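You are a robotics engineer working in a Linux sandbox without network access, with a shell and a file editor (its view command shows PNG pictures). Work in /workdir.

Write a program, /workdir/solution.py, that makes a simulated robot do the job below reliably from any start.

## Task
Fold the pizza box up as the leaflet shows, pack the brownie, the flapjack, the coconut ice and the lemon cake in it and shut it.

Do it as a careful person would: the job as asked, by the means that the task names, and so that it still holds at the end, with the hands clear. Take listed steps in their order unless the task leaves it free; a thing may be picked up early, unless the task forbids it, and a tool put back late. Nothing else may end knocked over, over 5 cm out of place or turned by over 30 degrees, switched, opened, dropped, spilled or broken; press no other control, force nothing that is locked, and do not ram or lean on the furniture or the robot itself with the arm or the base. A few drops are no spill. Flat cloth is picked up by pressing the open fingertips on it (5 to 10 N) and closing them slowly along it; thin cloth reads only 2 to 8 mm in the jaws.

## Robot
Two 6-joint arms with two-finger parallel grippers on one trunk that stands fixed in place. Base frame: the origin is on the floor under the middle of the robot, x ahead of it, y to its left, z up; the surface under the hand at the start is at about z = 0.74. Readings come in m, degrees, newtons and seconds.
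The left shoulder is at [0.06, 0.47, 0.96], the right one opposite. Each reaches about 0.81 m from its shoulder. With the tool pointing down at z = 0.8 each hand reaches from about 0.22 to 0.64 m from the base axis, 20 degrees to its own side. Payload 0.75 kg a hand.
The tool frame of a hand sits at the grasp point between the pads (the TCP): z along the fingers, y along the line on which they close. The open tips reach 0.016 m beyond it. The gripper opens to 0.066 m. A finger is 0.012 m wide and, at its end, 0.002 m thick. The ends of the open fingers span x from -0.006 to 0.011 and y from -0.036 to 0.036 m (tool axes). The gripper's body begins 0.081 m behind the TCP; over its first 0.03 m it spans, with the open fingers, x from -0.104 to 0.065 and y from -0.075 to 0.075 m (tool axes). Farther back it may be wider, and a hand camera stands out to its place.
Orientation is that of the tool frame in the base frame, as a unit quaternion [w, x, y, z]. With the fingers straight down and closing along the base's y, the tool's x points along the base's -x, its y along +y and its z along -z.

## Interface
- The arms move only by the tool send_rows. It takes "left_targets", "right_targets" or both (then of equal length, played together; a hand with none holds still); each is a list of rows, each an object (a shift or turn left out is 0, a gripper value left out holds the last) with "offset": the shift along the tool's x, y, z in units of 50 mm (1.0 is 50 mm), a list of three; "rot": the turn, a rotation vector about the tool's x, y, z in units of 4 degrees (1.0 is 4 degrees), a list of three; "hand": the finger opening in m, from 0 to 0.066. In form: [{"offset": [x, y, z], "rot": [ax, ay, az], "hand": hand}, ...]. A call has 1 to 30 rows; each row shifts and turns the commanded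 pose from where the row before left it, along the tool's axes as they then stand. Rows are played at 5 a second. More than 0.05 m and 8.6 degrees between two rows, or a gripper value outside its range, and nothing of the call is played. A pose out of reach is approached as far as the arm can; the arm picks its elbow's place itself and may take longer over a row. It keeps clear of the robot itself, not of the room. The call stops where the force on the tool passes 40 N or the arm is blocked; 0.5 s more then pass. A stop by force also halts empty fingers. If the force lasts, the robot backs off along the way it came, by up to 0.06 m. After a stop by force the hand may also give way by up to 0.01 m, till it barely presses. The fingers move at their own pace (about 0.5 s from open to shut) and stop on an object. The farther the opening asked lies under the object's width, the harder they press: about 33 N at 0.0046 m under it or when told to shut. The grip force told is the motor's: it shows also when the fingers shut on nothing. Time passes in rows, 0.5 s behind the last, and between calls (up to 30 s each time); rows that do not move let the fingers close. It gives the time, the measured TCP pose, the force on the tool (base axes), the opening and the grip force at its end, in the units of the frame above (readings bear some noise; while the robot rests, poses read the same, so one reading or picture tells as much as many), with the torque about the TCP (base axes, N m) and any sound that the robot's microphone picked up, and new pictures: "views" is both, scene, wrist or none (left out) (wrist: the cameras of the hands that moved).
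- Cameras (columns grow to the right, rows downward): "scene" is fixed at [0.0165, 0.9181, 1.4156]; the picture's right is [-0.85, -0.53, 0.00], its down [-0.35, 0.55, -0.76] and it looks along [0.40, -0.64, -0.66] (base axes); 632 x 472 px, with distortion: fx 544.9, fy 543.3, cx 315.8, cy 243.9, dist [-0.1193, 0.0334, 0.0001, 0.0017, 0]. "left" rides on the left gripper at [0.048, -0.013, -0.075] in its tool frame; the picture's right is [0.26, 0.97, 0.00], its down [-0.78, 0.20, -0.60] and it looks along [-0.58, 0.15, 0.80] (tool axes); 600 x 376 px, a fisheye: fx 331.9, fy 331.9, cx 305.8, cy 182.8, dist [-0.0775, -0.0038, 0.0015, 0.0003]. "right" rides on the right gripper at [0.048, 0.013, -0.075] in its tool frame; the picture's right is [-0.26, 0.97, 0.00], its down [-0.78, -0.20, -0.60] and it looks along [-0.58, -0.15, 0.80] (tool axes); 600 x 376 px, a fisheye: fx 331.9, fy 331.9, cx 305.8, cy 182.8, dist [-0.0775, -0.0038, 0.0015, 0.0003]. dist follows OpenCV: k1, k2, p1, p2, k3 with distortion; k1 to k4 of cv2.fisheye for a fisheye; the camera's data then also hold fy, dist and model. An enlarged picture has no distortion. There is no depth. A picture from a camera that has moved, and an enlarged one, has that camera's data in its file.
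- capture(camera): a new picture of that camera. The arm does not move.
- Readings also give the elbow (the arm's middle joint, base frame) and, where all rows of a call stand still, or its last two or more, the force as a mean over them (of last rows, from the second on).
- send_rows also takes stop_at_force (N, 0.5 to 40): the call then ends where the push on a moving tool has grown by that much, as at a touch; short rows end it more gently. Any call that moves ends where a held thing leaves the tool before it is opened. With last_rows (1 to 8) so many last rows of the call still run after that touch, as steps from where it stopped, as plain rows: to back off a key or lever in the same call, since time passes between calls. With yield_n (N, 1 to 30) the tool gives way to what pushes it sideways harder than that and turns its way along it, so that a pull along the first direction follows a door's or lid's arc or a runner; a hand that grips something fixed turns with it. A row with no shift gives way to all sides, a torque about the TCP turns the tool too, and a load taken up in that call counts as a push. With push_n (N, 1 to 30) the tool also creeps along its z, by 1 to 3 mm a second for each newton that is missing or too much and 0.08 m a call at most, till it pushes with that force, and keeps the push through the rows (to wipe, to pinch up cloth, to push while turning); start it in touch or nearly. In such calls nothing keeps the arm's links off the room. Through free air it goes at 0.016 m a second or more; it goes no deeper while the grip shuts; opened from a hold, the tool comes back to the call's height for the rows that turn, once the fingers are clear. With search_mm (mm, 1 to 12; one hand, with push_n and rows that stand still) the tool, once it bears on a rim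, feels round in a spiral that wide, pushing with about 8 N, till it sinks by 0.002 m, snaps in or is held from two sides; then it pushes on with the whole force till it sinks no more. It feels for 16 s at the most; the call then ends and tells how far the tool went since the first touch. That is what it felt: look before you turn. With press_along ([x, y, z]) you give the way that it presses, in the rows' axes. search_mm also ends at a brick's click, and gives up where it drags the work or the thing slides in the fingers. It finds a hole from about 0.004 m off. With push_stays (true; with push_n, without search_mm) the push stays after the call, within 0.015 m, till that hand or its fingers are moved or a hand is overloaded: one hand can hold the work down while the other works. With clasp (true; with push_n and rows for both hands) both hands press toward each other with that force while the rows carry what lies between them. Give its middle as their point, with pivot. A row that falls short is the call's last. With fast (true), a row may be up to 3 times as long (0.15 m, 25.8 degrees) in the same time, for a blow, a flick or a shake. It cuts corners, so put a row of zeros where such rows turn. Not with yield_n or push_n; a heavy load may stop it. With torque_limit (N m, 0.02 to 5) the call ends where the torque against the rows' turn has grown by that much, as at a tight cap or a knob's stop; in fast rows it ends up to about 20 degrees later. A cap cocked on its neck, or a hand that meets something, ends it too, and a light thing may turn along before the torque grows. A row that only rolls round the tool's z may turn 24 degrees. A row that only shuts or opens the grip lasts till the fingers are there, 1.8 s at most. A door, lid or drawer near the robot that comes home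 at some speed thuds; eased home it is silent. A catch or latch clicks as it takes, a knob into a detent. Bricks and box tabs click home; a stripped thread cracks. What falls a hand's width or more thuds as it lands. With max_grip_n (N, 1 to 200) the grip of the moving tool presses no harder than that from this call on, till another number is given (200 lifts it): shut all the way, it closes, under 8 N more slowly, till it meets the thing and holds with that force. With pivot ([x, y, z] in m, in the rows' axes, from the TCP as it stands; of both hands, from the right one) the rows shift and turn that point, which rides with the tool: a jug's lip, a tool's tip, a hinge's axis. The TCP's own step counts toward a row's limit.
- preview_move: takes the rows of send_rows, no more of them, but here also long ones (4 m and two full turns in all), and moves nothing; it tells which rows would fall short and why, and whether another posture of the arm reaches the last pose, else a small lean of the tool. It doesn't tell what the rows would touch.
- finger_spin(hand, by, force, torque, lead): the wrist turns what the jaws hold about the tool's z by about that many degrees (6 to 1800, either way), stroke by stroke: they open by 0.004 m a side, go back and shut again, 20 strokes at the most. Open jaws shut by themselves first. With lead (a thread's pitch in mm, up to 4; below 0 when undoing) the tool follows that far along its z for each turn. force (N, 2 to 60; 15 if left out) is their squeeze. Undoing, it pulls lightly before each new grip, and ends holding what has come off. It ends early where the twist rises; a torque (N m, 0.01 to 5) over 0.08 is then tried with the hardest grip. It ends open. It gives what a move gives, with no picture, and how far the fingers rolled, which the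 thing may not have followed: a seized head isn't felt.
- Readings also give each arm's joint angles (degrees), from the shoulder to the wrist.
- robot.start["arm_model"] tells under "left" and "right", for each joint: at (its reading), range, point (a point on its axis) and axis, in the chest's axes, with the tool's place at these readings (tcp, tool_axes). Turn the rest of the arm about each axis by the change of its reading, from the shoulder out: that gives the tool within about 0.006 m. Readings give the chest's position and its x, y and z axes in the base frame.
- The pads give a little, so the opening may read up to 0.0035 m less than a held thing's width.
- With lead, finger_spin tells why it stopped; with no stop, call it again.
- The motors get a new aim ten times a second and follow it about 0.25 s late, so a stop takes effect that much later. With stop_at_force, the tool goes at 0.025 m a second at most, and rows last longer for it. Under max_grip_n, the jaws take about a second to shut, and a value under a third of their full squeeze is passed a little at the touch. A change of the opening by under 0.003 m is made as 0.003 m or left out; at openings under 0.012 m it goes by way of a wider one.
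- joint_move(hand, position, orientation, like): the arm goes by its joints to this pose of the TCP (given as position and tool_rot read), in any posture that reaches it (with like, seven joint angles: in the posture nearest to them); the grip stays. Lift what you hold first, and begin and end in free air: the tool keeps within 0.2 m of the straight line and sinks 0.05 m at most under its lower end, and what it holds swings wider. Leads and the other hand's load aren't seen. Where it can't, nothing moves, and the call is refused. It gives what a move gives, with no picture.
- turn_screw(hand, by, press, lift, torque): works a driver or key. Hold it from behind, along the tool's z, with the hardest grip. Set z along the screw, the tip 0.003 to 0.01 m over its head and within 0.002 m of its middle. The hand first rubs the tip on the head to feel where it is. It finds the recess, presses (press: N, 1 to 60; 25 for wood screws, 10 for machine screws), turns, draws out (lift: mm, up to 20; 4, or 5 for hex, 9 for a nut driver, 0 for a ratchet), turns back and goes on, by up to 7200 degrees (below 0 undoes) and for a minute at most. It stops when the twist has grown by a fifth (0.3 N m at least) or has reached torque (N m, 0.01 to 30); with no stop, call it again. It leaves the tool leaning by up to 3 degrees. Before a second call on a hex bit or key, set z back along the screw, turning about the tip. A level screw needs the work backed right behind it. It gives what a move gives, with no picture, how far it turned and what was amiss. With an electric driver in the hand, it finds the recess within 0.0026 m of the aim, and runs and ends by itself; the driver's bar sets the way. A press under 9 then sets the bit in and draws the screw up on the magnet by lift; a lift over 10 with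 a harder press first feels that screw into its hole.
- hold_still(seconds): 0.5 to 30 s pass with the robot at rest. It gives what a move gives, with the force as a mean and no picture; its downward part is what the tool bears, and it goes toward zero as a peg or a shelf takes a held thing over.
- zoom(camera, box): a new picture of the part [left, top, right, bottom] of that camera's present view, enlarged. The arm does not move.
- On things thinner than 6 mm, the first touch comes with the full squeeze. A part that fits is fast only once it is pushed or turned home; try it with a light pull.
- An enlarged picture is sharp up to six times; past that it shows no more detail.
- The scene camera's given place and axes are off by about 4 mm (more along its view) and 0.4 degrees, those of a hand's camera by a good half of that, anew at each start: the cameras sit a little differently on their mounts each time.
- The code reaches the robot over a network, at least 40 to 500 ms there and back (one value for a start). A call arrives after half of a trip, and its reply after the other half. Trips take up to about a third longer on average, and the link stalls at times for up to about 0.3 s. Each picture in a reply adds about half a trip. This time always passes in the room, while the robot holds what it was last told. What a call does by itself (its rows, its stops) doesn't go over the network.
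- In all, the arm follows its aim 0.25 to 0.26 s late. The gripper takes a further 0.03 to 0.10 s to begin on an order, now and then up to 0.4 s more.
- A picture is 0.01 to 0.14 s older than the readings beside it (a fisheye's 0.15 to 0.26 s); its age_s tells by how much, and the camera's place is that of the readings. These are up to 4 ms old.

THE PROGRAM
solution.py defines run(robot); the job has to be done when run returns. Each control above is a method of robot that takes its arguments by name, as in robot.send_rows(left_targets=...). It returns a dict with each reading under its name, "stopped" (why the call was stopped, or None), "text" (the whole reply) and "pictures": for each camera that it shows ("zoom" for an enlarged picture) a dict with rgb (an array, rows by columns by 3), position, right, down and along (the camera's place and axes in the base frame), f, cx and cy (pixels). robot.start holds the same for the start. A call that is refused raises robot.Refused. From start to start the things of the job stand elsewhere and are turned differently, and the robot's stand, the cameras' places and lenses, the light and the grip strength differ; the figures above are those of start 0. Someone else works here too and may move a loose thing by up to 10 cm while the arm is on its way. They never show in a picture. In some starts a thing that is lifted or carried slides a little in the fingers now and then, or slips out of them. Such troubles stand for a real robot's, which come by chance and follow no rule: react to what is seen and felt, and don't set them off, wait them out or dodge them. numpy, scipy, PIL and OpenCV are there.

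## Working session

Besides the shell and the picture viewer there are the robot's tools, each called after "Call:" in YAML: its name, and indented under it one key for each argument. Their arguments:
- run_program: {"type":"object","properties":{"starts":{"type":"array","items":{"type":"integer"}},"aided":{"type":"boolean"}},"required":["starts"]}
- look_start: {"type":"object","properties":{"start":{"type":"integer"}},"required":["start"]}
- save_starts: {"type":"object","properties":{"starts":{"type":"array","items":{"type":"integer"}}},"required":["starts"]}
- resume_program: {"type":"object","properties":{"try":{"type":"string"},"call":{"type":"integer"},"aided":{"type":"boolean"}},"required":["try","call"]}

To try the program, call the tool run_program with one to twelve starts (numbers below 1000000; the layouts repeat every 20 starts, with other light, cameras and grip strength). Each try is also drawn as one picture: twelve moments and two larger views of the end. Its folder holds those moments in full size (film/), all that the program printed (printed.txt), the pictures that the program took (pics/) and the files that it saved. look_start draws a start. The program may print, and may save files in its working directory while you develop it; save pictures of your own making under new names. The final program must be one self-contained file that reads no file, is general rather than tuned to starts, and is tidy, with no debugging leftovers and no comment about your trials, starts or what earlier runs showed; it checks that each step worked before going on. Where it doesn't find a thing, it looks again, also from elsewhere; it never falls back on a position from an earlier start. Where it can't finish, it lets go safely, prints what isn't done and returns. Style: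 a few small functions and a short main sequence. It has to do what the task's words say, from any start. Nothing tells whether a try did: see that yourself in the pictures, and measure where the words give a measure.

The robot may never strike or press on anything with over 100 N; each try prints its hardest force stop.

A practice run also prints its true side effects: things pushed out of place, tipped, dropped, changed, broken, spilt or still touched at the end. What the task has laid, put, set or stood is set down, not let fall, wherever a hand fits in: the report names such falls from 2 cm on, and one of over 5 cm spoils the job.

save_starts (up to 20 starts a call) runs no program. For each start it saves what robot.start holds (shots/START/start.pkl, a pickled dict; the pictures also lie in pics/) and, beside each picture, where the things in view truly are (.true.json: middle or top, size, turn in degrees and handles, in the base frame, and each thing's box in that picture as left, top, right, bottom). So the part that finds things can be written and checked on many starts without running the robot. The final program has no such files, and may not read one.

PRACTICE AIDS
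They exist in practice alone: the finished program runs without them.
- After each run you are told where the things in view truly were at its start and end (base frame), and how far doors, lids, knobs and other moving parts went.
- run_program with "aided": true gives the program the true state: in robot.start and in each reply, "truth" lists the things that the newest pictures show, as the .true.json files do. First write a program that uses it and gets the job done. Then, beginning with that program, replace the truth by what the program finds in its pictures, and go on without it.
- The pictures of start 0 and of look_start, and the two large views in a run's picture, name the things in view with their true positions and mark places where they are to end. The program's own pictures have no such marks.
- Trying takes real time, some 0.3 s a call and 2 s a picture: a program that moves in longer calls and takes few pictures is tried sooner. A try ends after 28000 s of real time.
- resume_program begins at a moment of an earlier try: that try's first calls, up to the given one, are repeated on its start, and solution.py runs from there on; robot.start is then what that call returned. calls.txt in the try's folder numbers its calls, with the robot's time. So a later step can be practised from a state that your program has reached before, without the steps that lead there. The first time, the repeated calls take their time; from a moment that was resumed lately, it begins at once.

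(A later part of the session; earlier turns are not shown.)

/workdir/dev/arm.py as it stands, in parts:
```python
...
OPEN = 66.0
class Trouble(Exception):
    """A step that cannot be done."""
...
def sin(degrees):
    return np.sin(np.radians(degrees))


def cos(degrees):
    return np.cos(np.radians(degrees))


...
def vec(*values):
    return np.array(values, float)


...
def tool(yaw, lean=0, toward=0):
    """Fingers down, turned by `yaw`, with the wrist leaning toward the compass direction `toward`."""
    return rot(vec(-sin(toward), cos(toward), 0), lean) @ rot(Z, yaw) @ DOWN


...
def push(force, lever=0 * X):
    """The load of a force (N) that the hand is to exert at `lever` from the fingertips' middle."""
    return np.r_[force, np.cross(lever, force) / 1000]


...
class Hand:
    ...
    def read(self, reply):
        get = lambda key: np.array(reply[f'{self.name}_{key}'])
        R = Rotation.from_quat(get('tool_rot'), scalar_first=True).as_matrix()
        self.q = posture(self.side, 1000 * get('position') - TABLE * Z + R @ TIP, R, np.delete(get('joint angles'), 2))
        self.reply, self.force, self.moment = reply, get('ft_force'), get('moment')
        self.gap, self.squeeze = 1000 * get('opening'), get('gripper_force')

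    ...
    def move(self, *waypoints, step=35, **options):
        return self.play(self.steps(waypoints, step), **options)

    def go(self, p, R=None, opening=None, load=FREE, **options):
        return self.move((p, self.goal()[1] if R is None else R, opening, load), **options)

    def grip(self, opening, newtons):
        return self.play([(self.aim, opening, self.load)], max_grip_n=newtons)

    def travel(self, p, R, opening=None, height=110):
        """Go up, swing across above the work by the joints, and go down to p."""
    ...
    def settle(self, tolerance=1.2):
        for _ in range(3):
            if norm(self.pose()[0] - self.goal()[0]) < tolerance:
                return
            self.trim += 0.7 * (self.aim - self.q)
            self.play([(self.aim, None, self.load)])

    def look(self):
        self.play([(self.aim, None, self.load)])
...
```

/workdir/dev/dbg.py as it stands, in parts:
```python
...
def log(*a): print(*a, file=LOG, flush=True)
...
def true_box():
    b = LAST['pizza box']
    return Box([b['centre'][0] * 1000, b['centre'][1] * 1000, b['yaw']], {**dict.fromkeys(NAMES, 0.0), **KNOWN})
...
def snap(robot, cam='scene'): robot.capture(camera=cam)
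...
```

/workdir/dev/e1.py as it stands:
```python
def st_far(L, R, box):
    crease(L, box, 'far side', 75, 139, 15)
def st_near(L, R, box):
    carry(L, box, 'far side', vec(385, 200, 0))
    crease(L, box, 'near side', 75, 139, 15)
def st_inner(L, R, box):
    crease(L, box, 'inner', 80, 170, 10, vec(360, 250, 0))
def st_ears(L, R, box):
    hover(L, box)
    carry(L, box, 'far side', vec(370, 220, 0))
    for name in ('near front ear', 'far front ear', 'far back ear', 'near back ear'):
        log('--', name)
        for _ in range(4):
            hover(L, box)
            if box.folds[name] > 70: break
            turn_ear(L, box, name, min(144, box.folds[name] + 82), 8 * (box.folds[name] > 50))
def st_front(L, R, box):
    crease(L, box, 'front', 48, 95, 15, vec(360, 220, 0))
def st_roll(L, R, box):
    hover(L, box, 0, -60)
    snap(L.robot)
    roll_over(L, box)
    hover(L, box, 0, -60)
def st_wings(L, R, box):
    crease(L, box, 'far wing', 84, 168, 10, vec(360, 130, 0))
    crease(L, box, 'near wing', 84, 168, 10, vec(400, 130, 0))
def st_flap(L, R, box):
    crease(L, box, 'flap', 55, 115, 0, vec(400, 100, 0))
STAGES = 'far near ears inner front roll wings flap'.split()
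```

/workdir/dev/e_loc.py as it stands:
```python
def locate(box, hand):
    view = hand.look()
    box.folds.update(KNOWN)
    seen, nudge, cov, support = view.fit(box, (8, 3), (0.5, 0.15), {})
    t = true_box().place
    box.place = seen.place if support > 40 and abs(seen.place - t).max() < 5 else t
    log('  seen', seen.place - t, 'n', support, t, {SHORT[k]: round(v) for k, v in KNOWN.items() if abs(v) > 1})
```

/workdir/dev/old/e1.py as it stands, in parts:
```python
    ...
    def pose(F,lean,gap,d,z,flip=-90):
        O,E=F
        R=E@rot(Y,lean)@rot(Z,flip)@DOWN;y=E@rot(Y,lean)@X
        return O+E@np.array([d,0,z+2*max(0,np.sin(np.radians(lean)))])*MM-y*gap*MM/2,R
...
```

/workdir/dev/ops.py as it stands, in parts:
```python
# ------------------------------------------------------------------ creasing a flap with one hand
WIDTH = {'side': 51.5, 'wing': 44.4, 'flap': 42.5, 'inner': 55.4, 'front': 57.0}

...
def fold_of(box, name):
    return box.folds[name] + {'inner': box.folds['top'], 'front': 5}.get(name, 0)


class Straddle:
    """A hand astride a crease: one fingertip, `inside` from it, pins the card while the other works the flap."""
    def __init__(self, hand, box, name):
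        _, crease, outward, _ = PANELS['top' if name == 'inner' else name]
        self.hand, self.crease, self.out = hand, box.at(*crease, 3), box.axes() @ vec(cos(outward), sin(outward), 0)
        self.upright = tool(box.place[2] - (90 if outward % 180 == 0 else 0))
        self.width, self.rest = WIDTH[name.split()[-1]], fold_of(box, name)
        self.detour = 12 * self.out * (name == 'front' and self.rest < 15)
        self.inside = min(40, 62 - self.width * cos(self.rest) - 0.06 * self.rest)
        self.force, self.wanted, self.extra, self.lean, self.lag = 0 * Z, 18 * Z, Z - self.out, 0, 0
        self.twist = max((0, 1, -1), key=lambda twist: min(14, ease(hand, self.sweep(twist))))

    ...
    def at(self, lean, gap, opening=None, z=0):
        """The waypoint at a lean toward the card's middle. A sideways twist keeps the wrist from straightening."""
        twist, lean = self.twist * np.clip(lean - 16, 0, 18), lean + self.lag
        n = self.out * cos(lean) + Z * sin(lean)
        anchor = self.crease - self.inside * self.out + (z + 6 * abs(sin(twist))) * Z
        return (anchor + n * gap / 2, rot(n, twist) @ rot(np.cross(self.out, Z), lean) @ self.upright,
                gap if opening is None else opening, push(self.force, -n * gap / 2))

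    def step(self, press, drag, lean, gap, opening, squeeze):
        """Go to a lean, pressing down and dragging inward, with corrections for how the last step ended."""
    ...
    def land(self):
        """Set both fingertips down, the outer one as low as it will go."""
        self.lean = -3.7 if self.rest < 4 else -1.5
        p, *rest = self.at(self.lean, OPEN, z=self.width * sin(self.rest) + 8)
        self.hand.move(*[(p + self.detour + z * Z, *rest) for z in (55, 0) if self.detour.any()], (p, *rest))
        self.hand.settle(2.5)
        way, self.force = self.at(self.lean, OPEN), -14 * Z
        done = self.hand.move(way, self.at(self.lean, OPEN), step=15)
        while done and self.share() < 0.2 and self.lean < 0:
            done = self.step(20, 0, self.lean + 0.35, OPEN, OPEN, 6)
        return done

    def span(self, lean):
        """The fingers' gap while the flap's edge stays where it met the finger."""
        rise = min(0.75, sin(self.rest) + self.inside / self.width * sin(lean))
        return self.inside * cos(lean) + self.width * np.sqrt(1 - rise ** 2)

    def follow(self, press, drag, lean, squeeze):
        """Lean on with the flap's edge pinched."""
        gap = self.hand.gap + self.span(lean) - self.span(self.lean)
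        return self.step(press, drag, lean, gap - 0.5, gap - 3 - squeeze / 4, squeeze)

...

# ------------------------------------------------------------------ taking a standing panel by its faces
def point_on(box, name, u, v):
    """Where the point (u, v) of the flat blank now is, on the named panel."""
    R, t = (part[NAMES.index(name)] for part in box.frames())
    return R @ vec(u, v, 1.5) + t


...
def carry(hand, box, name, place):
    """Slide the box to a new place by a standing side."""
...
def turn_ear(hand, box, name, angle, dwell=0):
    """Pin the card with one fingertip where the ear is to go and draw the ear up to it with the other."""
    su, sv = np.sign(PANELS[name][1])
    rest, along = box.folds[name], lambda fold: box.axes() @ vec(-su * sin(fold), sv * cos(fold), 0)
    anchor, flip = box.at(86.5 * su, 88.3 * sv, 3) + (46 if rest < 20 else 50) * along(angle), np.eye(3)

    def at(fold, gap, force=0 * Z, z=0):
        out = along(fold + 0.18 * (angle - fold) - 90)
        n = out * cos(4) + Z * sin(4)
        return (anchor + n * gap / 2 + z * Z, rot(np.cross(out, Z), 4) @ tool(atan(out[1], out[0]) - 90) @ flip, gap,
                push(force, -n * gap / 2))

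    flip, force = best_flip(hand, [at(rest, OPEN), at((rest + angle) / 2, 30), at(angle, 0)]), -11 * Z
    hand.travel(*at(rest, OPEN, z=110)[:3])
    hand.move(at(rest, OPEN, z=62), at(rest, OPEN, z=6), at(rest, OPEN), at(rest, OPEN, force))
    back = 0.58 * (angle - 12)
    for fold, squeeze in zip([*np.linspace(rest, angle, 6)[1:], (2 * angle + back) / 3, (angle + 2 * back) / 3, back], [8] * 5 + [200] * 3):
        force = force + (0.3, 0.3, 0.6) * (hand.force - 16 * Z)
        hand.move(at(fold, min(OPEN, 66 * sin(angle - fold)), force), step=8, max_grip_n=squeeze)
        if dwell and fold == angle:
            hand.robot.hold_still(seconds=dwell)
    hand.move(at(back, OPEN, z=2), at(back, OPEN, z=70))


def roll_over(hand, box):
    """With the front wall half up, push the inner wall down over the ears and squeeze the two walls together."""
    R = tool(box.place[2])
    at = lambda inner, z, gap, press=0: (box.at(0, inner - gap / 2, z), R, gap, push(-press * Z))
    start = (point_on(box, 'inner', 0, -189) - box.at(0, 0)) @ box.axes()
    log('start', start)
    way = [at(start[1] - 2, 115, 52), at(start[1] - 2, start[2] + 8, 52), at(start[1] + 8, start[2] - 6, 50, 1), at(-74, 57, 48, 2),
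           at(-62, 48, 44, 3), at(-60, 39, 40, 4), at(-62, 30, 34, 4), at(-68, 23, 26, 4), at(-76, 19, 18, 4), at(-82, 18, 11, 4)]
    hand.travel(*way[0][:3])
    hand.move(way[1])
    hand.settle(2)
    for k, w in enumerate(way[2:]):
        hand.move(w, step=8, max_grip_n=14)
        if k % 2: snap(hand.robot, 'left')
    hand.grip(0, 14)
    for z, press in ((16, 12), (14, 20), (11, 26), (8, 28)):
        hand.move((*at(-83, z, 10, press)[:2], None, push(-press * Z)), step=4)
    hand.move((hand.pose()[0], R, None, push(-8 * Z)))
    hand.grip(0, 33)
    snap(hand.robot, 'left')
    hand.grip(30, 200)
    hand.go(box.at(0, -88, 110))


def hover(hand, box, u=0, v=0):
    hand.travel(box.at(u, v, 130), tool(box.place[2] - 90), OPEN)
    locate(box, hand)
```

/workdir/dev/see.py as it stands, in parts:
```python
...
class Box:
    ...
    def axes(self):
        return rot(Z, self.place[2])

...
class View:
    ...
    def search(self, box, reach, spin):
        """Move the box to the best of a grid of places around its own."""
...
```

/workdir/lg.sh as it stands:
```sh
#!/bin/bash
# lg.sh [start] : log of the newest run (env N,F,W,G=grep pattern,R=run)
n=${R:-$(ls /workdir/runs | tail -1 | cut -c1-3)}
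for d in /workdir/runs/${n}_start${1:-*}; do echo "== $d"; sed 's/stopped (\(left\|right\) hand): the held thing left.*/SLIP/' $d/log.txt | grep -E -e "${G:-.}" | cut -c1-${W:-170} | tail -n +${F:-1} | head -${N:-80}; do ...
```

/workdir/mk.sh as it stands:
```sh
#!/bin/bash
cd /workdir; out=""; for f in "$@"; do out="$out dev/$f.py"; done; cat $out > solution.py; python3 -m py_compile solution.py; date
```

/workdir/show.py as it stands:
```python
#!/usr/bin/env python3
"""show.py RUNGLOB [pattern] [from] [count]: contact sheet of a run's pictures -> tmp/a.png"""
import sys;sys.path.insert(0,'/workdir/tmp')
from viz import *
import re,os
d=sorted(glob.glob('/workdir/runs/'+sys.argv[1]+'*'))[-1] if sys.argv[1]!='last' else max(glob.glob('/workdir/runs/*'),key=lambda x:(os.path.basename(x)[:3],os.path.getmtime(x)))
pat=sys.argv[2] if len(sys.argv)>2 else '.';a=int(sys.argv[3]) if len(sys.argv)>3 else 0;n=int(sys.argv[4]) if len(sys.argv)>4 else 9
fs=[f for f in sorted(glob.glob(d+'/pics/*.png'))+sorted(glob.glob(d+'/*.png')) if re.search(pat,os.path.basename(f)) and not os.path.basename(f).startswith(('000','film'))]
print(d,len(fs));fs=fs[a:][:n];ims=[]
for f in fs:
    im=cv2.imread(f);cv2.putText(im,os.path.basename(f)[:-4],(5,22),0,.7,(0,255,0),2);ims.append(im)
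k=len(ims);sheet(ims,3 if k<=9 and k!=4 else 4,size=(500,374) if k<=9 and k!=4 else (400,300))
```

```bash
cd /workdir; awk '/--- front/{f=1} f' runs/038_start38/log.txt | cut -c1-110 | sed -n '13,36p'; echo;  awk '/-- near back ear/{f=1} f' runs/038_start58/log.txt | cut -c1-110 | sed -n '2,10p'; echo; awk '/--- front/{f=1} f' runs/038_start58/log.txt | cut -c1-110 | sed -n '13,84p' | grep -v seen
```

```text
  seen [-1.6 -1.7  0.8] n 90 [361. 221.  -1.] {'nf': 82, 'T': 1, 'I': 87, 'NS': 82, 'ff': 76, 'FS': 80, 'nb': 
l#524 @359,100,15 e-0,-2,-1 F3,-4,-2 M2,4 a2,0 g66.0/0 
l#525 @359,100,15 e1,-1,-0 F2,-2,-2 M0,5 a1,-1 g66.0/0 
l#526 @359,100,2 e-1,1,2 F1,-1,21 M85,13 a-3,1 g66.0/0 
l#527 @359,102,2 e-0,1,2 F2,1,21 M83,14 a-6,5 g63.1/8 I=89 
l#528 @359,102,2 e-0,1,2 F3,1,21 M82,13 a-7,5 g63.0/8 [361,221,0] 
l#529 @359,101,4 e-0,1,2 F-0,-3,14 M59,17 a-3,-2 g62.8/7 F=4 
l#530 @359,102,7 e-1,2,2 F-0,-6,15 M49,13 a3,-9 g62.5/6 F=9 [362,221,-1] 
l#531 @359,103,11 e-2,3,1 F0,-8,20 M56,21 a12,-18 g62.1/5 F=15 [363,223,-2] 
l#532 @359,104,15 e-3,3,1 F1,-6,24 M63,24 a17,-23 g61.7/4 F=22 
l#533 @359,106,18 e-4,2,1 F0,-8,18 M12,10 a19,-32 g58.6/10 F=26 T=5 I=110 
l#534 @359,110,21 e-4,3,0 F1,-3,26 M58,10 a26,-40 g53.4/0 F=14 T=3 I=115 
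l#535 @359,113,21 e-3,3,-0 F0,-4,28 M31,8 a28,-37 g47.9/0 T=5 I=124 
l#536 @359,117,20 e-3,4,-1 F2,-2,28 M22,-4 a25,-33 g42.3/0 I=131 ff=78 
l#537 @359,120,17 e-2,4,-0 F-0,-2,29 M8,-1 a23,-34 g33.5/0 F=10 T=7 I=142 ff=81 
l#538 @359,123,14 e-2,4,-0 F-1,-4,29 M-7,-2 a19,-30 g24.5/0 F=8 I=153 
l#539 @359,126,11 e-2,4,-0 F0,-3,27 M-13,39 a16,-24 g15.7/0 F=4 T=11 I=155 
l#540 @359,129,7 e-1,3,1 F-0,-6,25 M-21,38 a14,-21 g9.6/0 F=7 T=-1 I=91 ff=76 
l#541 @359,130,5 e-2,4,-0 F-1,-1,25 M-21,49 a16,-19 g0.3/0 
l#543 @359,100,4 e1,3,2 F-3,6,21 M15,8 a-4,3 g66.0/1 F=1 T=-6 I=19 [363,224,-2] 
l#544 @359,100,74 e1,1,2 F0,0,-1 M-1,0 a-1,-3 g65.7/0 F=7 T=-2 I=48 [363,223,-2] 
l#545 @359,100,123 e0,-0,2 F-0,1,-1 M-3,3 a-1,1 g65.7/0 
  seen [-1.9 -1.5 -0. ] n 83 [363. 223.  -2.] {'F': 7, 'nf': 83, 'T': -2, 'I': 48, 'NS': 82, 'ff': 76, 'FS': 7
l#548 @357,102,22 e-1,1,-1 F2,-4,-2 M1,5 a1,-0 g65.7/0 

l#306 @378,235,130 e0,1,1 F1,-1,-1 M-1,-2 a-2,1 g65.9/0 
  seen [ 1.8 -2.  -0.7] n 94 [376. 236.  -4.] {'nf': 80, 'NS': 71, 'ff': 76, 'FS': 74, 'fb': 85}
l#309 @314,343,115 e0,-2,2 F2,-2,0 M-1,0 a-1,-0 g65.9/0 
l#310 @314,343,5 e-1,-1,1 F0,-1,12 M0,-24 a-1,3 g65.9/0 NS=6 [414,243,0] 
l#311 @320,348,5 e-2,-0,1 F-4,0,18 M-10,-30 a2,5 g59.4/0 [413,242,-1] 
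l#312 @328,350,5 e-2,0,1 F-4,0,20 M-15,-21 a2,8 g49.0/0 NS=10 [411,241,-2] 
l#313 @336,347,4 e-3,1,1 F-2,3,17 M-10,-24 a0,8 g35.3/0 NS=18 [409,239,-3] 
l#314 @342,341,4 e-3,3,1 F-3,3,18 M-8,-10 a4,8 g21.2/0 NS=29 
l#315 @345,332,3 e-3,4,1 F-2,4,19 M11,-20 a5,9 g0.0/22 [409,241,-3] 

l#467 @366,104,15 e-1,2,-3 F2,-3,-2 M0,2 a3,2 g65.5/0 
l#468 @366,104,15 e-2,4,-2 F1,0,-2 M0,-1 a4,3 g65.9/1 [364,224,-1] 
l#469 @366,104,15 e-0,3,-0 F-1,2,-2 M0,0 a3,-1 g65.5/0 [364,225,-1] 
l#470 @366,104,15 e3,-1,3 F-0,2,-1 M-3,-6 a-2,-4 g65.5/0 
l#471 @366,104,2 e2,-1,2 F-2,4,20 M76,2 a-4,1 g65.9/1 
l#472 @366,106,2 e2,-1,1 F1,1,21 M84,14 a-4,3 g61.2/4 [364,224,-1] 
l#473 @366,106,2 e2,-1,1 F-0,0,22 M85,15 a-4,3 g61.2/4 
l#474 @366,106,4 e2,-2,1 F3,-2,16 M59,14 a1,-0 g60.8/8 F=4 
l#475 @366,107,7 e2,-2,1 F-2,-5,18 M61,24 a9,-7 g60.5/6 F=9 
l#476 @366,108,11 e1,-1,1 F-1,-7,20 M61,21 a16,-12 g60.1/5 F=16 T=12 [366,226,-2] 
l#477 @366,109,15 e1,-1,1 F2,-7,20 M54,18 a19,-18 g59.8/5 F=23 I=96 
l#478 @366,111,18 e0,-1,1 F1,-5,26 M60,44 a21,-23 g59.4/3 F=30 
l#479 @366,113,21 e-0,-1,2 F2,-7,25 M33,16 a17,-32 g58.3/2 F=38 nf=86 T=13 
l#480 @366,115,23 e-1,-1,2 F-2,1,30 M62,21 a17,-31 g58.0/3 F=43 nf=91 
l#481 @366,117,24 e-0,-1,2 F-2,-2,28 M50,20 a16,-32 g57.6/2 F=47 nf=96 ff=80 
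l#482 @366,118,22 e-0,-2,3 F0,-5,29 M38,13 a13,-33 g57.6/6 
l#483 @366,104,4 e7,-2,2 F-2,6,21 M76,13 a-10,2 g65.9/2 F=19 nf=80 T=10 I=93 ff=76 
l#484 @366,104,74 e1,-6,1 F0,1,-1 M2,-5 a-4,-5 g65.2/0 
l#485 @366,104,123 e-1,0,-3 F0,0,-1 M1,0 a0,-1 g65.2/0 
l#488 @364,110,34 e-1,1,-1 F-0,-1,1 M0,5 a1,4 g65.2/0 
l#489 @364,110,2 e-1,1,1 F0,1,23 M94,18 a0,2 g65.9/3 
l#490 @364,112,2 e-1,1,2 F-1,2,24 M92,6 a-2,4 g61.9/6 
l#491 @364,112,2 e-1,1,2 F-0,2,24 M95,13 a-4,3 g61.6/6 
l#492 @364,112,4 e-1,1,1 F0,-2,14 M56,14 a-0,-0 g60.8/8 F=25 
l#493 @364,113,7 e-1,1,1 F-1,-4,19 M59,23 a10,-7 g59.8/4 F=32 
l#494 @364,115,11 e-3,1,1 F-1,-7,20 M53,23 a15,-14 g57.6/5 F=42 I=90 
l#495 @364,117,14 e-3,2,1 F1,-5,23 M53,13 a17,-20 g53.6/4 F=55 nf=92 I=86 ff=79 FS=78 
l#496 @365,120,16 e-3,2,0 F0,-4,26 M48,18 a20,-30 g48.6/0 F=70 nf=105 I=84 ff=83 FS=76 
l#497 @365,124,17 e-4,2,0 F0,-5,29 M43,7 a23,-36 g43.6/0 F=83 nf=114 I=79 ff=91 
l#498 @365,127,17 e-3,2,0 F-1,-1,30 M46,11 a19,-29 g38.5/0 F=93 nf=121 I=75 ff=103 
l#499 @365,130,17 e-2,3,0 F2,-4,22 M18,18 a16,-24 g33.1/1 F=103 nf=128 I=71 ff=149 FS=73 
l#500 @365,133,14 e-2,2,1 F2,-8,25 M20,36 a14,-22 g28.4/5 F=108 T=11 I=63 ff=154 FS=67 
l#501 @365,134,12 e-2,1,2 F1,-4,27 M26,85 a13,-22 g24.5/3 F=112 I=55 FS=61 
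l#502 @365,136,10 e-2,1,1 F1,-3,25 M26,65 a13,-22 g20.5/3 F=116 T=9 I=46 ff=158 FS=56 
l#503 @365,137,9 e-1,1,2 F-2,-4,29 M-14,36 a8,-21 g18.0/6 F=119 nf=131 T=7 I=42 FS=49 
l#504 @365,138,8 e-1,0,3 F0,-6,28 M-31,-18 a6,-19 g18.0/6 
l#506 @364,110,4 e1,2,2 F-3,5,25 M85,14 a-5,4 g65.9/0 F=69 nf=84 I=64 ff=93 FS=64 [366,227,-2] 
l#507 @364,110,74 e-0,1,-3 F0,0,-2 M-7,-1 a3,1 g65.9/0 F=60 nf=81 [367,228,-2 tilt6] 
l#508 @364,110,123 e-1,2,-4 F0,-0,-2 M-6,-3 a1,1 g65.9/0 F=58 [366,219,-2 tilt13] 
CKPT front 510
--- roll
l#511 @364,159,130 e-0,-1,-0 F3,-3,-1 M-3,1 a-1,-2 g65.9/0 I=66 [369,211,-1] 
start [  0. -97.  81.]
l#515 @369,86,115 e-0,1,-3 F-2,4,0 M-3,-3 a4,0 g51.8/0 
l#516 @369,86,89 e-0,1,-3 F-0,1,1 M-2,-1 a2,-0 g51.8/0 
l#517 @369,86,89 e-1,2,-5 F-1,1,-1 M-2,-5 a7,3 g51.8/0 I=68 
l#518 @369,86,89 e-2,3,-5 F-1,1,-0 M-2,-5 a7,5 g51.8/0 
l#519 @369,86,89 e-1,1,-5 F1,-0,-1 M5,3 a3,3 g51.8/0 
l#520 @369,97,75 e-0,-4,2 F3,-3,0 M0,4 a-5,-3 g49.0/0 I=76 
l#521 @370,113,57 e0,-9,17 F-2,-2,8 M29,11 a-15,-10 g49.0/0 F=66 nf=94 I=81 NS=26 
l#523 @370,127,48 e0,-10,22 F-2,2,14 M41,20 a-16,-12 g43.6/1 F=74 nf=105 I=83 ff=103 
  STOP stopped in row 2 (left hand): the force on the tool passed its limit at 42 N (the readings ['0,1,2', '0
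l#525 @370,120,69 e-0,1,0 F0,1,2 M1,-2 a2,1 g39.6/0 F=76 nf=107 ff=107 FS=66 
  STOP stopped in row 5 (left hand): the force on the tool passed its limit at 42 N (the readings ['-1,2,1', '
l#528 @371,124,69 e-0,0,0 F-0,0,1 M-2,-2 a1,-0 g34.6/0 
  STOP stopped in row 5 (left hand): the force on the tool passed its limit at 44 N (the readings ['-1,0,3', '
l#530 @371,124,69 e1,-1,0 F0,-0,2 M-1,5 a-1,-2 g31.0/0 F=74 T=8 I=85 ff=104 [370,211,-1] 
l#532 @370,126,19 e2,-19,17 F-2,-2,2 M4,2 a-26,-22 g20.2/1 F=3 nf=51 I=102 NS=29 ff=82 FS=68 [374,259,-2] 
l#533 @370,123,18 e-2,2,-4 F-2,2,1 M-1,-6 a4,3 g11.5/0 F=24 nf=64 I=84 [375,286,-2] 
l#535 @370,123,18 e-2,2,-4 F-2,2,1 M-1,-1 a6,3 g0.0/2 
l#536 @370,123,16 e-2,5,-11 F-0,1,0 M1,6 a12,5 g0.0/3 
l#537 @370,123,14 e-3,6,-12 F-2,-0,12 M-1,2 a15,6 g0.0/2 
l#538 @370,123,11 e-3,6,-9 F-0,2,21 M6,5 a15,4 g0.0/3 
l#539 @370,123,8 e-3,6,-6 F-3,3,26 M4,5 a16,4 g0.0/2 
l#540 @367,129,2 e-0,0,0 F1,-1,11 M6,8 a4,-2 g0.0/2 
l#541 @367,129,2 e-0,0,0 F0,-1,12 M11,14 a4,-2 g0.0/3 
l#543 @367,129,2 e0,12,1 F-5,9,18 M-12,13 a16,7 g28.1/0 [375,315,-2] 
l#544 @370,123,110 e2,1,-1 F-0,0,-2 M1,-4 a-0,-1 g29.9/0 
```

```bash
cd /workdir
python3 - <<'E'
s=open('dev/ops.py').read()
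i=s.index('    def follow(');j=s.index('# ------------------------------------------------------------------ taking')
s=s[:i]+'''    def least(self, angle, lean):
        """The fingers' gap at which the flap stands at `angle`."""
        if angle - lean < 86:
            return self.inside * cos(lean) + self.width * cos(angle + 4 - lean)
        return self.inside * sin(angle) / sin(angle - lean)

    def angle(self):
        """How far the flap is folded, going by the fingers' gap."""
        angles = np.arange(self.lean, 175.0)
        return np.interp(-self.hand.gap, [-self.least(angle, self.lean) for angle in angles], angles)

    def pinched(self, angle):
        """Lean over with the flap's edge between the fingers; tells whether the edge stayed with them."""
        hand, firm = self.hand, np.interp(self.rest + 5 * self.rolled, (3, 4, 9), (1, 0.5, 0))
        for lean in (self.lean + 0.7, 0, 2, 6, 10, 14, 19, 25, 31) if firm > 0.7 else (2, 8, 15, 22, 29, 36, 41, 45):
            hold = firm * np.interp(lean, (-3, 0, 2, 6, 19, 31), (0.1, 0.35, 0.75, 1, 1, 0.8))
            squeeze = 7.5 - lean / 10 + 11 * hold
            gap, least = hand.gap + self.span(lean) - self.span(self.lean), self.least(angle, lean) if lean > 9 else 0
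            done = self.step(22 + 9.5 * min(firm, 0.4 + hold), max(min(4, lean / 4), 12 * hold), lean,
                             max(least, gap - 0.5), max(least - 1, gap - 3 - squeeze / 4), squeeze)
            if not done or self.rise(lean) < 22 and hand.gap < gap - 2.5 - squeeze / 8 and lean > 2:
                return False
            self.reached = lean + self.rise(lean) + 2 if self.rise(lean) < 22 else self.angle()
            if self.reached > angle - 4:
                break
        return firm < 0.7

    def fold(self, angle):
        """Pinch the flap's edge, lean the hand and close it, till the flap is at `angle` or goes no farther."""
        hand = self.hand
        if not (self.land() and self.step(20, 0, self.lean, 62, 60, 6) and hand.grip(54, 6) and self.pinched(angle)):
            return
        least = self.least(angle, 45)
        while self.reached < angle - 4 and self.rise(45) > 22:
            gap = hand.gap
            if not self.step(24, 4, 45, max(least, gap - 5), max(least - 2, gap - 7), 5 if gap > 0.75 * self.inside else 14):
                return
            self.reached = self.angle()
            if hand.gap > gap - 1:
                return

    def leave(self):
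        """Let the flap spring back while the card is still pinned, then lift off."""
        hand = self.hand
        self.force, self.lag = -16 * Z, 0
        hand.move(self.at(self.lean, hand.gap + 3), self.at(self.lean / 2, OPEN), self.at(1, OPEN), step=12, max_grip_n=200)
        self.force = 0 * Z
        p, *rest = self.at(1, OPEN, z=4)
        hand.move((p, *rest), (p - 8 * self.rolled * self.out + 10 * Z, *rest), (p - 8 * self.rolled * self.out + 100 * Z, *rest))


def crease(hand, box, name, enough, angle, dwell=0, place=None):
    for _ in range(8):
        if place is not None and np.any(abs(box.place - place) > (25, 35, 14)):
            hover(hand, box)
            carry(hand, box, 'far side', place)
        hand.travel(*Straddle(hand, box, name).at(0, OPEN, z=120)[:3])
        locate(box, hand)
        straddle = Straddle(hand, box, name)
        if straddle.rest >= enough:
            return
        straddle.fold(angle)
        log('  reached', round(straddle.reached), 'true', round(fold_of(true_box(), name)))
        if dwell and straddle.reached > angle - 25:
            hand.robot.hold_still(seconds=dwell)
        straddle.leave()
    raise Trouble(name + ' would not fold')


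'''+s[j:]
s=s.replace("""    def span(self, lean):
        \"\"\"The fingers' gap while the flap's edge stays where it met the finger.\"\"\"
        rise = min(0.75, sin(self.rest) + self.inside / self.width * sin(lean))
        return self.inside * cos(lean) + self.width * np.sqrt(1 - rise ** 2)
""","""    def rise(self, lean):
        \"\"\"The flap's angle less the hand's lean, while the flap's edge stays where it met the finger.\"\"\"
        return np.degrees(np.arcsin(min(0.75, sin(self.rest) + self.inside / self.width * sin(lean))))

    def span(self, lean):
        return self.inside * cos(lean) + self.width * cos(self.rise(lean))
""")
s=s.replace("{'inner': box.folds['top'], 'front': 5}.get(name, 0)","(box.folds['top'] if name == 'inner' else 0)")
s=s.replace("        self.detour = 12 * self.out * (name == 'front' and self.rest < 15)\n","        self.rolled, self.reached = name == 'front', self.rest\n        self.detour = 10 * self.out * (self.rolled and self.rest < 15)\n")
s=s.replace("self.lean = -3.7 if self.rest < 4 else -1.5","self.lean = -3.7 if self.rest < 4 else -2").replace("'front': 57.0","'front': 58.5")
s=s.replace("(46 if rest < 20 else 50)","(40 if rest < 20 else 44 if rest < 52 else 48)")
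open('dev/ops.py','w').write(s)
s=open('dev/e1.py').read()
i=s.index("    for name in ('near front ear'");j=s.index('def st_front')
s=s[:i]+"""    for _ in range(3):
        for name in ('near front ear', 'far front ear', 'far back ear', 'near back ear'):
            if box.folds[name] < 64:
                log('--', name)
                turn_ear(L, box, name, min(136, box.folds[name] + 82), 10)
                hover(L, box)
"""+s[j:]
s=s.replace("'front', 48, 95","'front', 44, 94").replace("'flap', 55, 115","'flap', 52, 110").replace("84, 168, 10","80, 160, 0")
s=s.replace("STAGES = 'far near ears inner front roll wings flap'.split()","STAGES = 'far near ears inner front roll'.split()")
open('dev/e1.py','w').write(s)
E
cat > sum.sh <<'E'
#!/bin/bash
# compact summary of the newest run
N=600 W=170 G="${G:-seen|---|STOP|CKPT|TROUBLE|reached}" ./lg.sh $1 | python3 -c "
import sys,re
old={};out=''
for l in sys.stdin:
    l=l.strip()
    if l.startswith('=='): old={};out+='\n'+l[-12:]
    elif l.startswith('---'): out+='\n '+l[4:]+':'
    elif l.startswith('seen'):
        m=re.search(r'n \d+ \[(.*?)\] (\{.*)',l); d=dict((k,int(v)) for k,v in re.findall(r\"'(\w+)': (-?\d+)\",m[2]))
        out+=' ['+','.join(x.strip('.') for x in m[1].split())+']'+''.join(f'{k}={v} ' for k,v in d.items() if abs(v-old.get(k,0))>2); old.update({k:v for k,v in d.items() if abs(v-old.get(k,0))>2})
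    elif l.startswith('STOP'): out+=' STOP'+(re.findall(r'at (\d+) N',l) or ['slip'])[0]
    elif l.startswith('reached'): out+=' r'+l[8:].replace(' true ','/')
    else: out+=' '+l
print(out)"
E
chmod +x sum.sh; echo "038 inner front roll" > dev/resume.txt; ./mk.sh arm see cal ops dbg e_loc e1 e_run
```

```text
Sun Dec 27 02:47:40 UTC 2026
```

Call:
resume_program:
  try: "038_start38"
  call: 509
  aided: true

```text
start 38: the program ran to its end; ended at 815 s after 103 calls; force stops 3, the hardest at 45 N; side effects: none; picture: runs/039_start38/film.png
truly, at the start (base frame, m): pizza box middle [0.392, 0.191, 0.741], turned 3.0 degrees; brownie middle [0.499, -0.299, 0.759], turned -117.0 degrees; pizza box inside top [0.392, 0.192, 0.743], turned 3.0 degrees; flapjack middle [0.537, -0.222, 0.759], turned -115.0 degrees; coconut ice middle [0.409, -0.255, 0.759], turned -113.0 degrees; lemon cake middle [0.448, -0.178, 0.759], turned -116.0 degrees; pizza box front wall middle [0.397, 0.074, 0.741], turned to -0.0 degrees (shut 90.0, open 0.0); pizza box left front ear middle [0.285, 0.068, 0.741], turned to -0.0 degrees (shut 90.0, open 0.0); pizza box wall top middle [0.398, 0.045, 0.741], turned to -0.0 degrees (shut 90.0, open 0.0); pizza box inner wall middle [0.399, 0.016, 0.741], turned to 0.0 degrees (shut 90.0, open 0.0); pizza box left side middle [0.28, 0.186, 0.741], turned to 0.0 degrees (shut 90.0, open 0.0); pizza box right front ear middle [0.509, 0.078, 0.741], turned to -0.0 degrees (shut 90.0, open 0.0); pizza box right side middle [0.504, 0.196, 0.741], turned to 0.0 degrees (shut 90.0, open 0.0); pizza box back wall middle [0.386, 0.308, 0.741], turned to -0.0 degrees (shut 90.0, open 0.0); pizza box left back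 ear middle [0.275, 0.302, 0.741], turned to 0.0 degrees (shut 90.0, open 0.0); square cake slab middle [0.473, -0.238, 0.744], turned -116.0 degrees
truly, at the end (base frame, m): pizza box middle [0.368, 0.206, 0.742], turned -2.0 degrees; brownie middle [0.499, -0.299, 0.759], turned -117.0 degrees; pizza box inside top [0.368, 0.208, 0.743], turned -2.0 degrees; flapjack middle [0.537, -0.222, 0.759], turned -115.0 degrees; coconut ice middle [0.409, -0.255, 0.759], turned -113.0 degrees; lemon cake middle [0.448, -0.178, 0.759], turned -116.0 degrees; pizza box inner wall middle [0.364, 0.107, 0.795], turned to 85.1 degrees (shut 90.0, open 0.0); pizza box wall top middle [0.363, 0.083, 0.785], turned to 27.6 degrees (shut 90.0, open 0.0); pizza box left front ear middle [0.304, 0.117, 0.77], turned to 83.4 degrees (shut 90.0, open 0.0); pizza box front wall middle [0.364, 0.099, 0.762], turned to 52.5 degrees (shut 90.0, open 0.0); pizza box right front ear middle [0.425, 0.111, 0.77], turned to 82.4 degrees (shut 90.0, open 0.0); pizza box left side middle [0.279, 0.21, 0.767], turned to 84.3 degrees (shut 90.0, open 0.0); pizza box right side middle [0.458, 0.202, 0.767], turned to 83.4 degrees (shut 90.0, open 0.0); pizza box left back ear middle [0.311, 0.303, 0.77], turned to 77.7 degrees (shut 90.0, open 0.0); pizza box right back ear middle [0.433, 0.296, 0.77], turned to 80.3 degrees (shut 90.0, open 0.0); pizza box back wall middle [0.373, 0.323, 0.742], turned to -0.2 degrees (shut 90.0, open 0.0)
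truly, parts that move: pizza box front wall turns from 90 (shut) to 0 (open) degrees: -0 at the start, -0.3 to 91.7 on the way, 52.5 at the end; pizza box left front ear turns from 90 (shut) to 0 (open) degrees: -0 at the start, -12.6 to 141 on the way, 83.4 at the end; pizza box wall top turns from 90 (shut) to 0 (open) degrees: -0 at the start, -0.3 to 59.4 on the way, 27.6 at the end; pizza box inner wall turns from 90 (shut) to 0 (open) degrees: 0 at the start, -1.1 to 146.3 on the way, 85.1 at the end; pizza box left side turns from 90 (shut) to 0 (open) degrees: 0 at the start, 0 to 140.7 on the way, 84.3 at the end; pizza box right front ear turns from 90 (shut) to 0 (open) degrees: -0 at the start, -0.5 to 138 on the way, 82.4 at the end; pizza box right side turns from 90 (shut) to 0 (open) degrees: 0 at the start, 0 to 134.4 on the way, 83.4 at the end; pizza box back wall turns from 90 (shut) to 0 (open) degrees: -0 at the start, -0.8 to 0.3 on the way, -0.2 at the end
```

```bash
cd /workdir; ./sum.sh; awk '/--- roll/{f=1} f' runs/039_start38/log.txt | cut -c1-150
```

```text
/039_start38
 front: [366,256,0]nf=82 I=87 NS=82 ff=76 FS=80 nb=78 fb=80  [361,220,-1] r49/46 [363,225,-2]F=15  r66/66 [365,229,-3]F=24 FS=76  r92/90 [365,231,-3]F=52 I=73  CKPT front 577
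 roll: [365,231,-3] STOP43 [368,206,-2]T=28 I=85 ff=82 FS=83  CKPT roll 612
--- roll
l#578 @362,171,130 e2,-0,-1 F2,-3,-2 M2,3 a3,-0 g66.0/0 
  seen [1.1 0.2 0.4] n 57 [365. 231.  -3.] {'F': 52, 'nf': 83, 'I': 73, 'NS': 80, 'ff': 76, 'FS': 74, 'nb': 78, 'fb': 80}
start [   0.  -104.7   79.4]
l#582 @360,99,115 e-1,1,-2 F-2,4,0 M-5,-1 a3,-0 g52.0/0 
l#583 @360,99,87 e-2,1,1 F1,-0,0 M-3,1 a2,-2 g52.0/0 
l#584 @360,99,87 e-3,2,-3 F-1,2,1 M-5,-2 a4,2 g52.0/0 I=75 
l#585 @360,99,87 e-3,1,-3 F-2,2,0 M0,-6 a5,4 g52.0/0 
l#586 @360,99,87 e-2,-0,-3 F-2,2,-0 M1,-2 a3,2 g52.0/0 
l#587 @361,110,73 e2,-1,-2 F2,-2,0 M8,5 a-3,-2 g49.0/0 I=94 
l#588 @362,133,57 e3,-8,11 F0,-4,6 M23,3 a-12,-8 g49.0/0 F=62 T=2 I=99 ff=88 [366,232,-3] 
l#590 @362,147,48 e3,-9,17 F-3,0,14 M36,17 a-14,-12 g43.2/2 F=72 nf=85 ff=103 
l#591 @362,151,39 e9,-0,14 F-4,4,24 M62,27 a-9,-11 g40.9/2 F=92 nf=101 T=5 ff=138 FS=92 [370,224,-2] 
l#593 @363,152,30 e10,-2,22 F-9,8,33 M78,38 a-10,-12 g38.1/12 T=2 I=101 [371,222,-2] 
  STOP stopped in row 1 (left hand): the force on the tool passed its limit at 43 N (the readings ['1,-1,-0', '0,0,-0']
l#595 @373,146,53 e-1,1,1 F-1,1,1 M4,-4 a2,2 g38.4/1 F=86 nf=89 I=104 ff=109 FS=87 [373,224,-2] 
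l#597 @362,146,19 e9,-1,15 F-0,1,22 M32,11 a-12,-15 g25.0/10 F=90 T=18 I=125 NS=86 ff=90 [373,225,-2] 
l#598 @362,144,18 e9,-1,10 F-1,3,18 M11,1 a-6,-11 g20.4/11 T=31 
l#600 @362,144,18 e9,-2,8 F2,-0,11 M5,3 a-7,-12 g16.9/11 T=39 
l#601 @362,143,16 e8,-3,6 F2,-2,16 M11,-4 a-8,-12 g14.9/12 T=46 NS=87 
l#602 @362,143,14 e3,-2,-5 F4,-4,9 M-3,-1 a0,-5 g9.1/11 T=57 I=122 [371,229,-3] 
l#603 @362,143,11 e1,-1,-6 F4,-3,17 M-5,-3 a2,-5 g8.9/13 T=58 [370,230,-3] 
l#604 @362,143,8 e2,-1,-3 F2,-3,23 M6,18 a2,-5 g8.8/12 I=120 
l#605 @364,143,5 e-0,-0,-0 F-3,5,14 M13,2 a2,-2 g8.8/12 
l#606 @364,143,5 e-0,-0,0 F-3,5,12 M-2,-21 a1,0 g8.3/33 
l#608 @364,143,5 e-0,-4,0 F-2,0,12 M16,9 a-3,-3 g30.1/0 T=52 [370,231,-3] 
l#609 @362,143,110 e0,-2,-0 F-0,0,-2 M-2,-3 a2,1 g29.4/2 T=38 I=116 [369,215,-2 tilt13] 
l#610 @363,171,130 e-1,-0,0 F2,-2,-0 M-2,0 a1,3 g66.0/0 F=52 nf=83 T=28 I=85 NS=84 ff=82 FS=83 [368,206,-2] 
  seen [ 1.5  0.4 -0.3] n 59 [368. 206.  -2.] {'F': 52, 'nf': 83, 'T': 28, 'I': 85, 'NS': 84, 'ff': 82, 'FS': 83, 'nb': 78, 'fb': 80}
CKPT roll 612
```

```bash
cd /workdir; ls runs/039_start38/pics | tail -8; ./show.py last left 4 6; awk '/--- front/{f=1} /--- roll/{f=0} f' runs/039_start38/log.txt | cut -c1-110 | tail -22
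```

```text
648_left.json
648_left.png
651_left.json
651_left.png
659_left.json
659_left.png
664_left.json
664_left.png
/workdir/runs/039_start38 13
l#555 @359,105,4 e0,-1,2 F-2,4,22 M77,15 a-8,4 g66.0/0 F=24 ff=76 [365,229,-3] 
l#556 @359,113,108 e1,0,-0 F-1,0,-1 M-2,5 a1,-2 g65.9/0 
l#557 @359,105,123 e0,-0,2 F-2,2,-0 M3,-3 a-1,-3 g65.9/0 
  seen [-1.4  0.6  0.3] n 95 [365. 229.  -3.] {'F': 24, 'nf': 83, 'T': 1, 'I': 87, 'NS': 81, 'ff': 76, 'FS': 7
l#560 @358,112,33 e-1,1,3 F0,-1,2 M-2,2 a1,-0 g65.9/0 
l#561 @358,112,33 e-1,1,-2 F-0,0,-1 M-5,3 a4,2 g65.9/0 
l#562 @358,112,33 e-1,1,-2 F-2,1,1 M-4,5 a4,2 g65.9/0 
l#563 @358,112,33 e-1,-0,-3 F0,0,1 M4,-1 a-1,0 g65.9/0 
l#564 @358,112,2 e0,-1,2 F1,2,23 M86,11 a-4,-4 g66.0/1 
l#565 @358,114,2 e0,-1,2 F-2,3,24 M83,9 a-4,1 g60.7/2 
l#566 @358,114,2 e1,1,2 F-2,4,24 M86,16 a-4,4 g55.7/4 
l#567 @358,118,4 e0,0,2 F-1,-2,16 M53,17 a-2,-2 g50.9/1 F=37 
l#568 @359,120,6 e-0,0,1 F-1,-4,17 M45,16 a10,-9 g46.6/0 F=47 
l#569 @359,123,9 e-1,1,0 F-1,-7,20 M40,12 a22,-18 g40.5/0 F=62 ff=80 FS=74 
l#570 @359,127,11 e-2,0,1 F3,-9,22 M27,7 a21,-32 g35.9/0 F=76 nf=86 ff=85 
l#571 @359,130,12 e-2,1,0 F0,-7,23 M25,4 a26,-37 g29.1/0 F=90 nf=90 T=-0 I=73 ff=95 
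  reached 92 true 90
l#573 @358,112,4 e2,1,2 F-6,9,25 M92,17 a-7,3 g66.0/0 F=52 nf=83 ff=76 [365,231,-3] 
l#574 @359,120,108 e1,-3,1 F-1,2,-1 M-3,-2 a-6,-6 g66.0/0 
l#575 @358,112,123 e-2,0,0 F-1,2,-0 M-1,0 a-1,0 g66.0/0 
  seen [-0.6  0.4  0.5] n 67 [365. 231.  -3.] {'F': 52, 'nf': 83, 'I': 73, 'NS': 80, 'ff': 76, 'FS': 74, 'nb':
CKPT front 577
```

View /workdir/tmp/a.png

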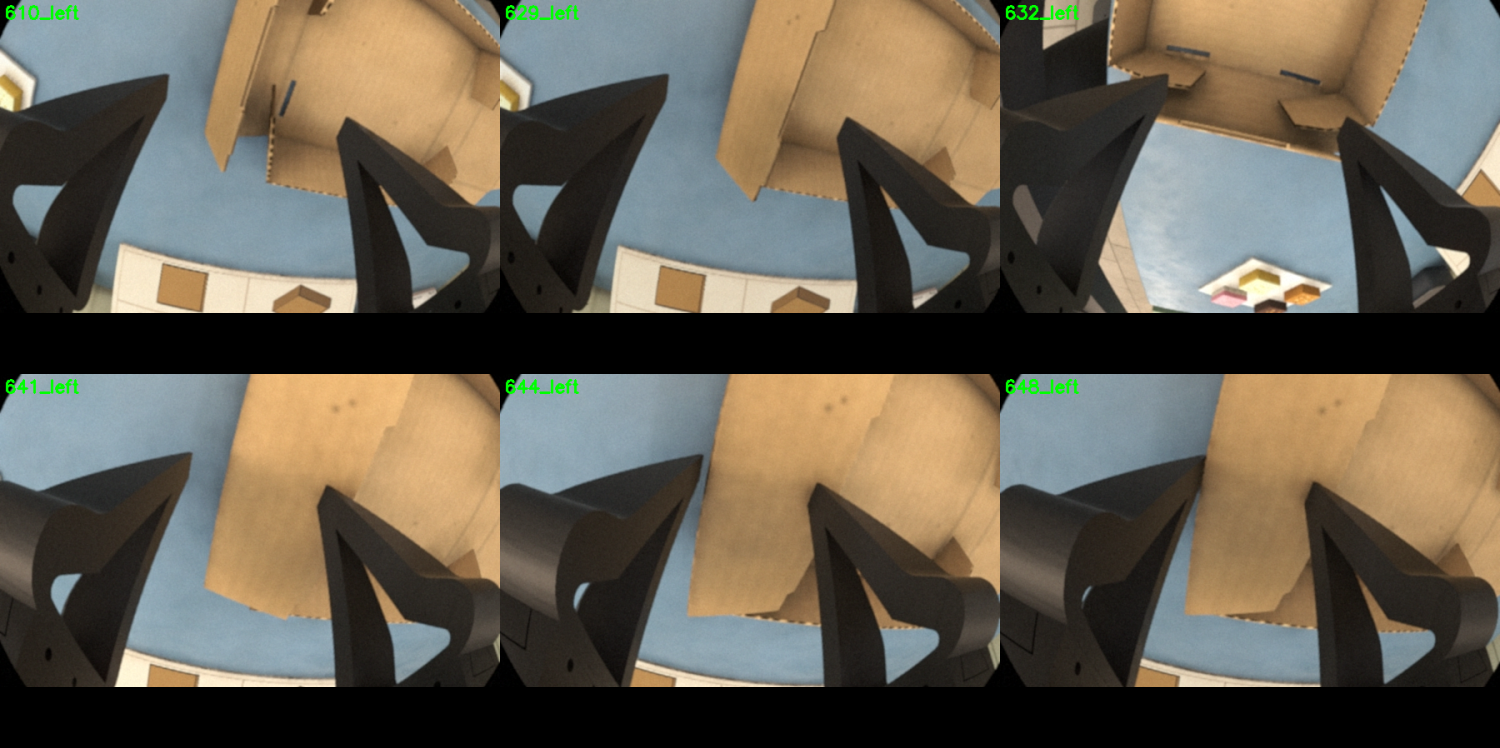

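```bash
cd /workdir
python3 - <<'E'
s=open('dev/ops.py').read()
i=s.index('def roll_over(');j=s.index('def hover(')
s=s[:i]+'''def roll_over(hand, box):
    """With the front wall half up, push the inner wall down over the ears and pinch the two walls together."""
    R = tool(box.place[2], 15, box.place[2])
    at = lambda inner, z, gap, press=0: (box.at(30, inner - gap / 2, z), R, gap, push(-press * Z))
    _, v, z = (point_on(box, 'inner', 0, -189) - box.at(0, 0)) @ box.axes()
    hand.travel(*at(v - 2, 120, 52)[:3])
    hand.move(at(v - 2, z + 8, 52), at(v + 8, z - 6, 50), at(-74, 60, 48, 4), step=12)
    hand.move(at(-60, 54, 44, 10), at(-52, 53, 44, 14), step=6)
    for _ in range(4):
        hand.move(at(-56, 58, 42, 2), at(-58, 58, 40, 2), step=4)
        hand.move(at(-62, 44, 36, 5), at(-68, 36, 28, 10), step=5, max_grip_n=14)
        if hand.pose()[0][2] < 44:
            break
    hand.move(at(-76, 26, 19, 10), at(-82, 20, 11, 6), step=5, max_grip_n=14)
    hand.grip(0, 20)
    hand.move((at(-83, 19, 10)[0], R, None, push(-6 * Z)))
    hand.grip(0, 8)


def press_top(hand, box):
    R = tool(box.place[2] + 90, 22, box.place[2] - 135)
    hand.travel(box.at(-62, -87, 130) + 60 * (R @ -Z), R, 0)
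    hand.go(box.at(-62, -87, 66), R)
    hand.settle(1.5)
    for press in (8, 16, 22, 28, 32):
        hand.go(box.at(-62, -87, 56), R, load=push(-press * Z))
        snap(hand.robot, 'left')
    hand.go(box.at(-62, -87, 66), R)
    hand.go(box.at(-62, -87, 130) + 60 * (R @ -Z), R)


'''+s[j:]
open('dev/ops.py','w').write(s)
s=open('dev/e1.py').read()
i=s.index("def st_roll");j=s.index('def st_wings')
s=s[:i]+"""def st_move(L, R, box):
    carry(L, box, 'near side', vec(358, 190, 0))
    carry(L, box, 'far side', vec(350, 150, 0))
    hover(L, box, 0, 0)
def st_roll(L, R, box):
    roll_over(L, box)
    box.place = true_box().place
    press_top(R, box)
    snap(L.robot)
    L.grip(30, 200)
    L.go(box.at(30, -88, 120))
    hover(L, box, 0, -60)
"""+s[j:]
open('dev/e1.py','w').write(s)
E
echo "039 front move roll" > dev/resume.txt; ./mk.sh arm see cal ops dbg e_loc e1 e_run
```

```text
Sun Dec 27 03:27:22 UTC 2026
```

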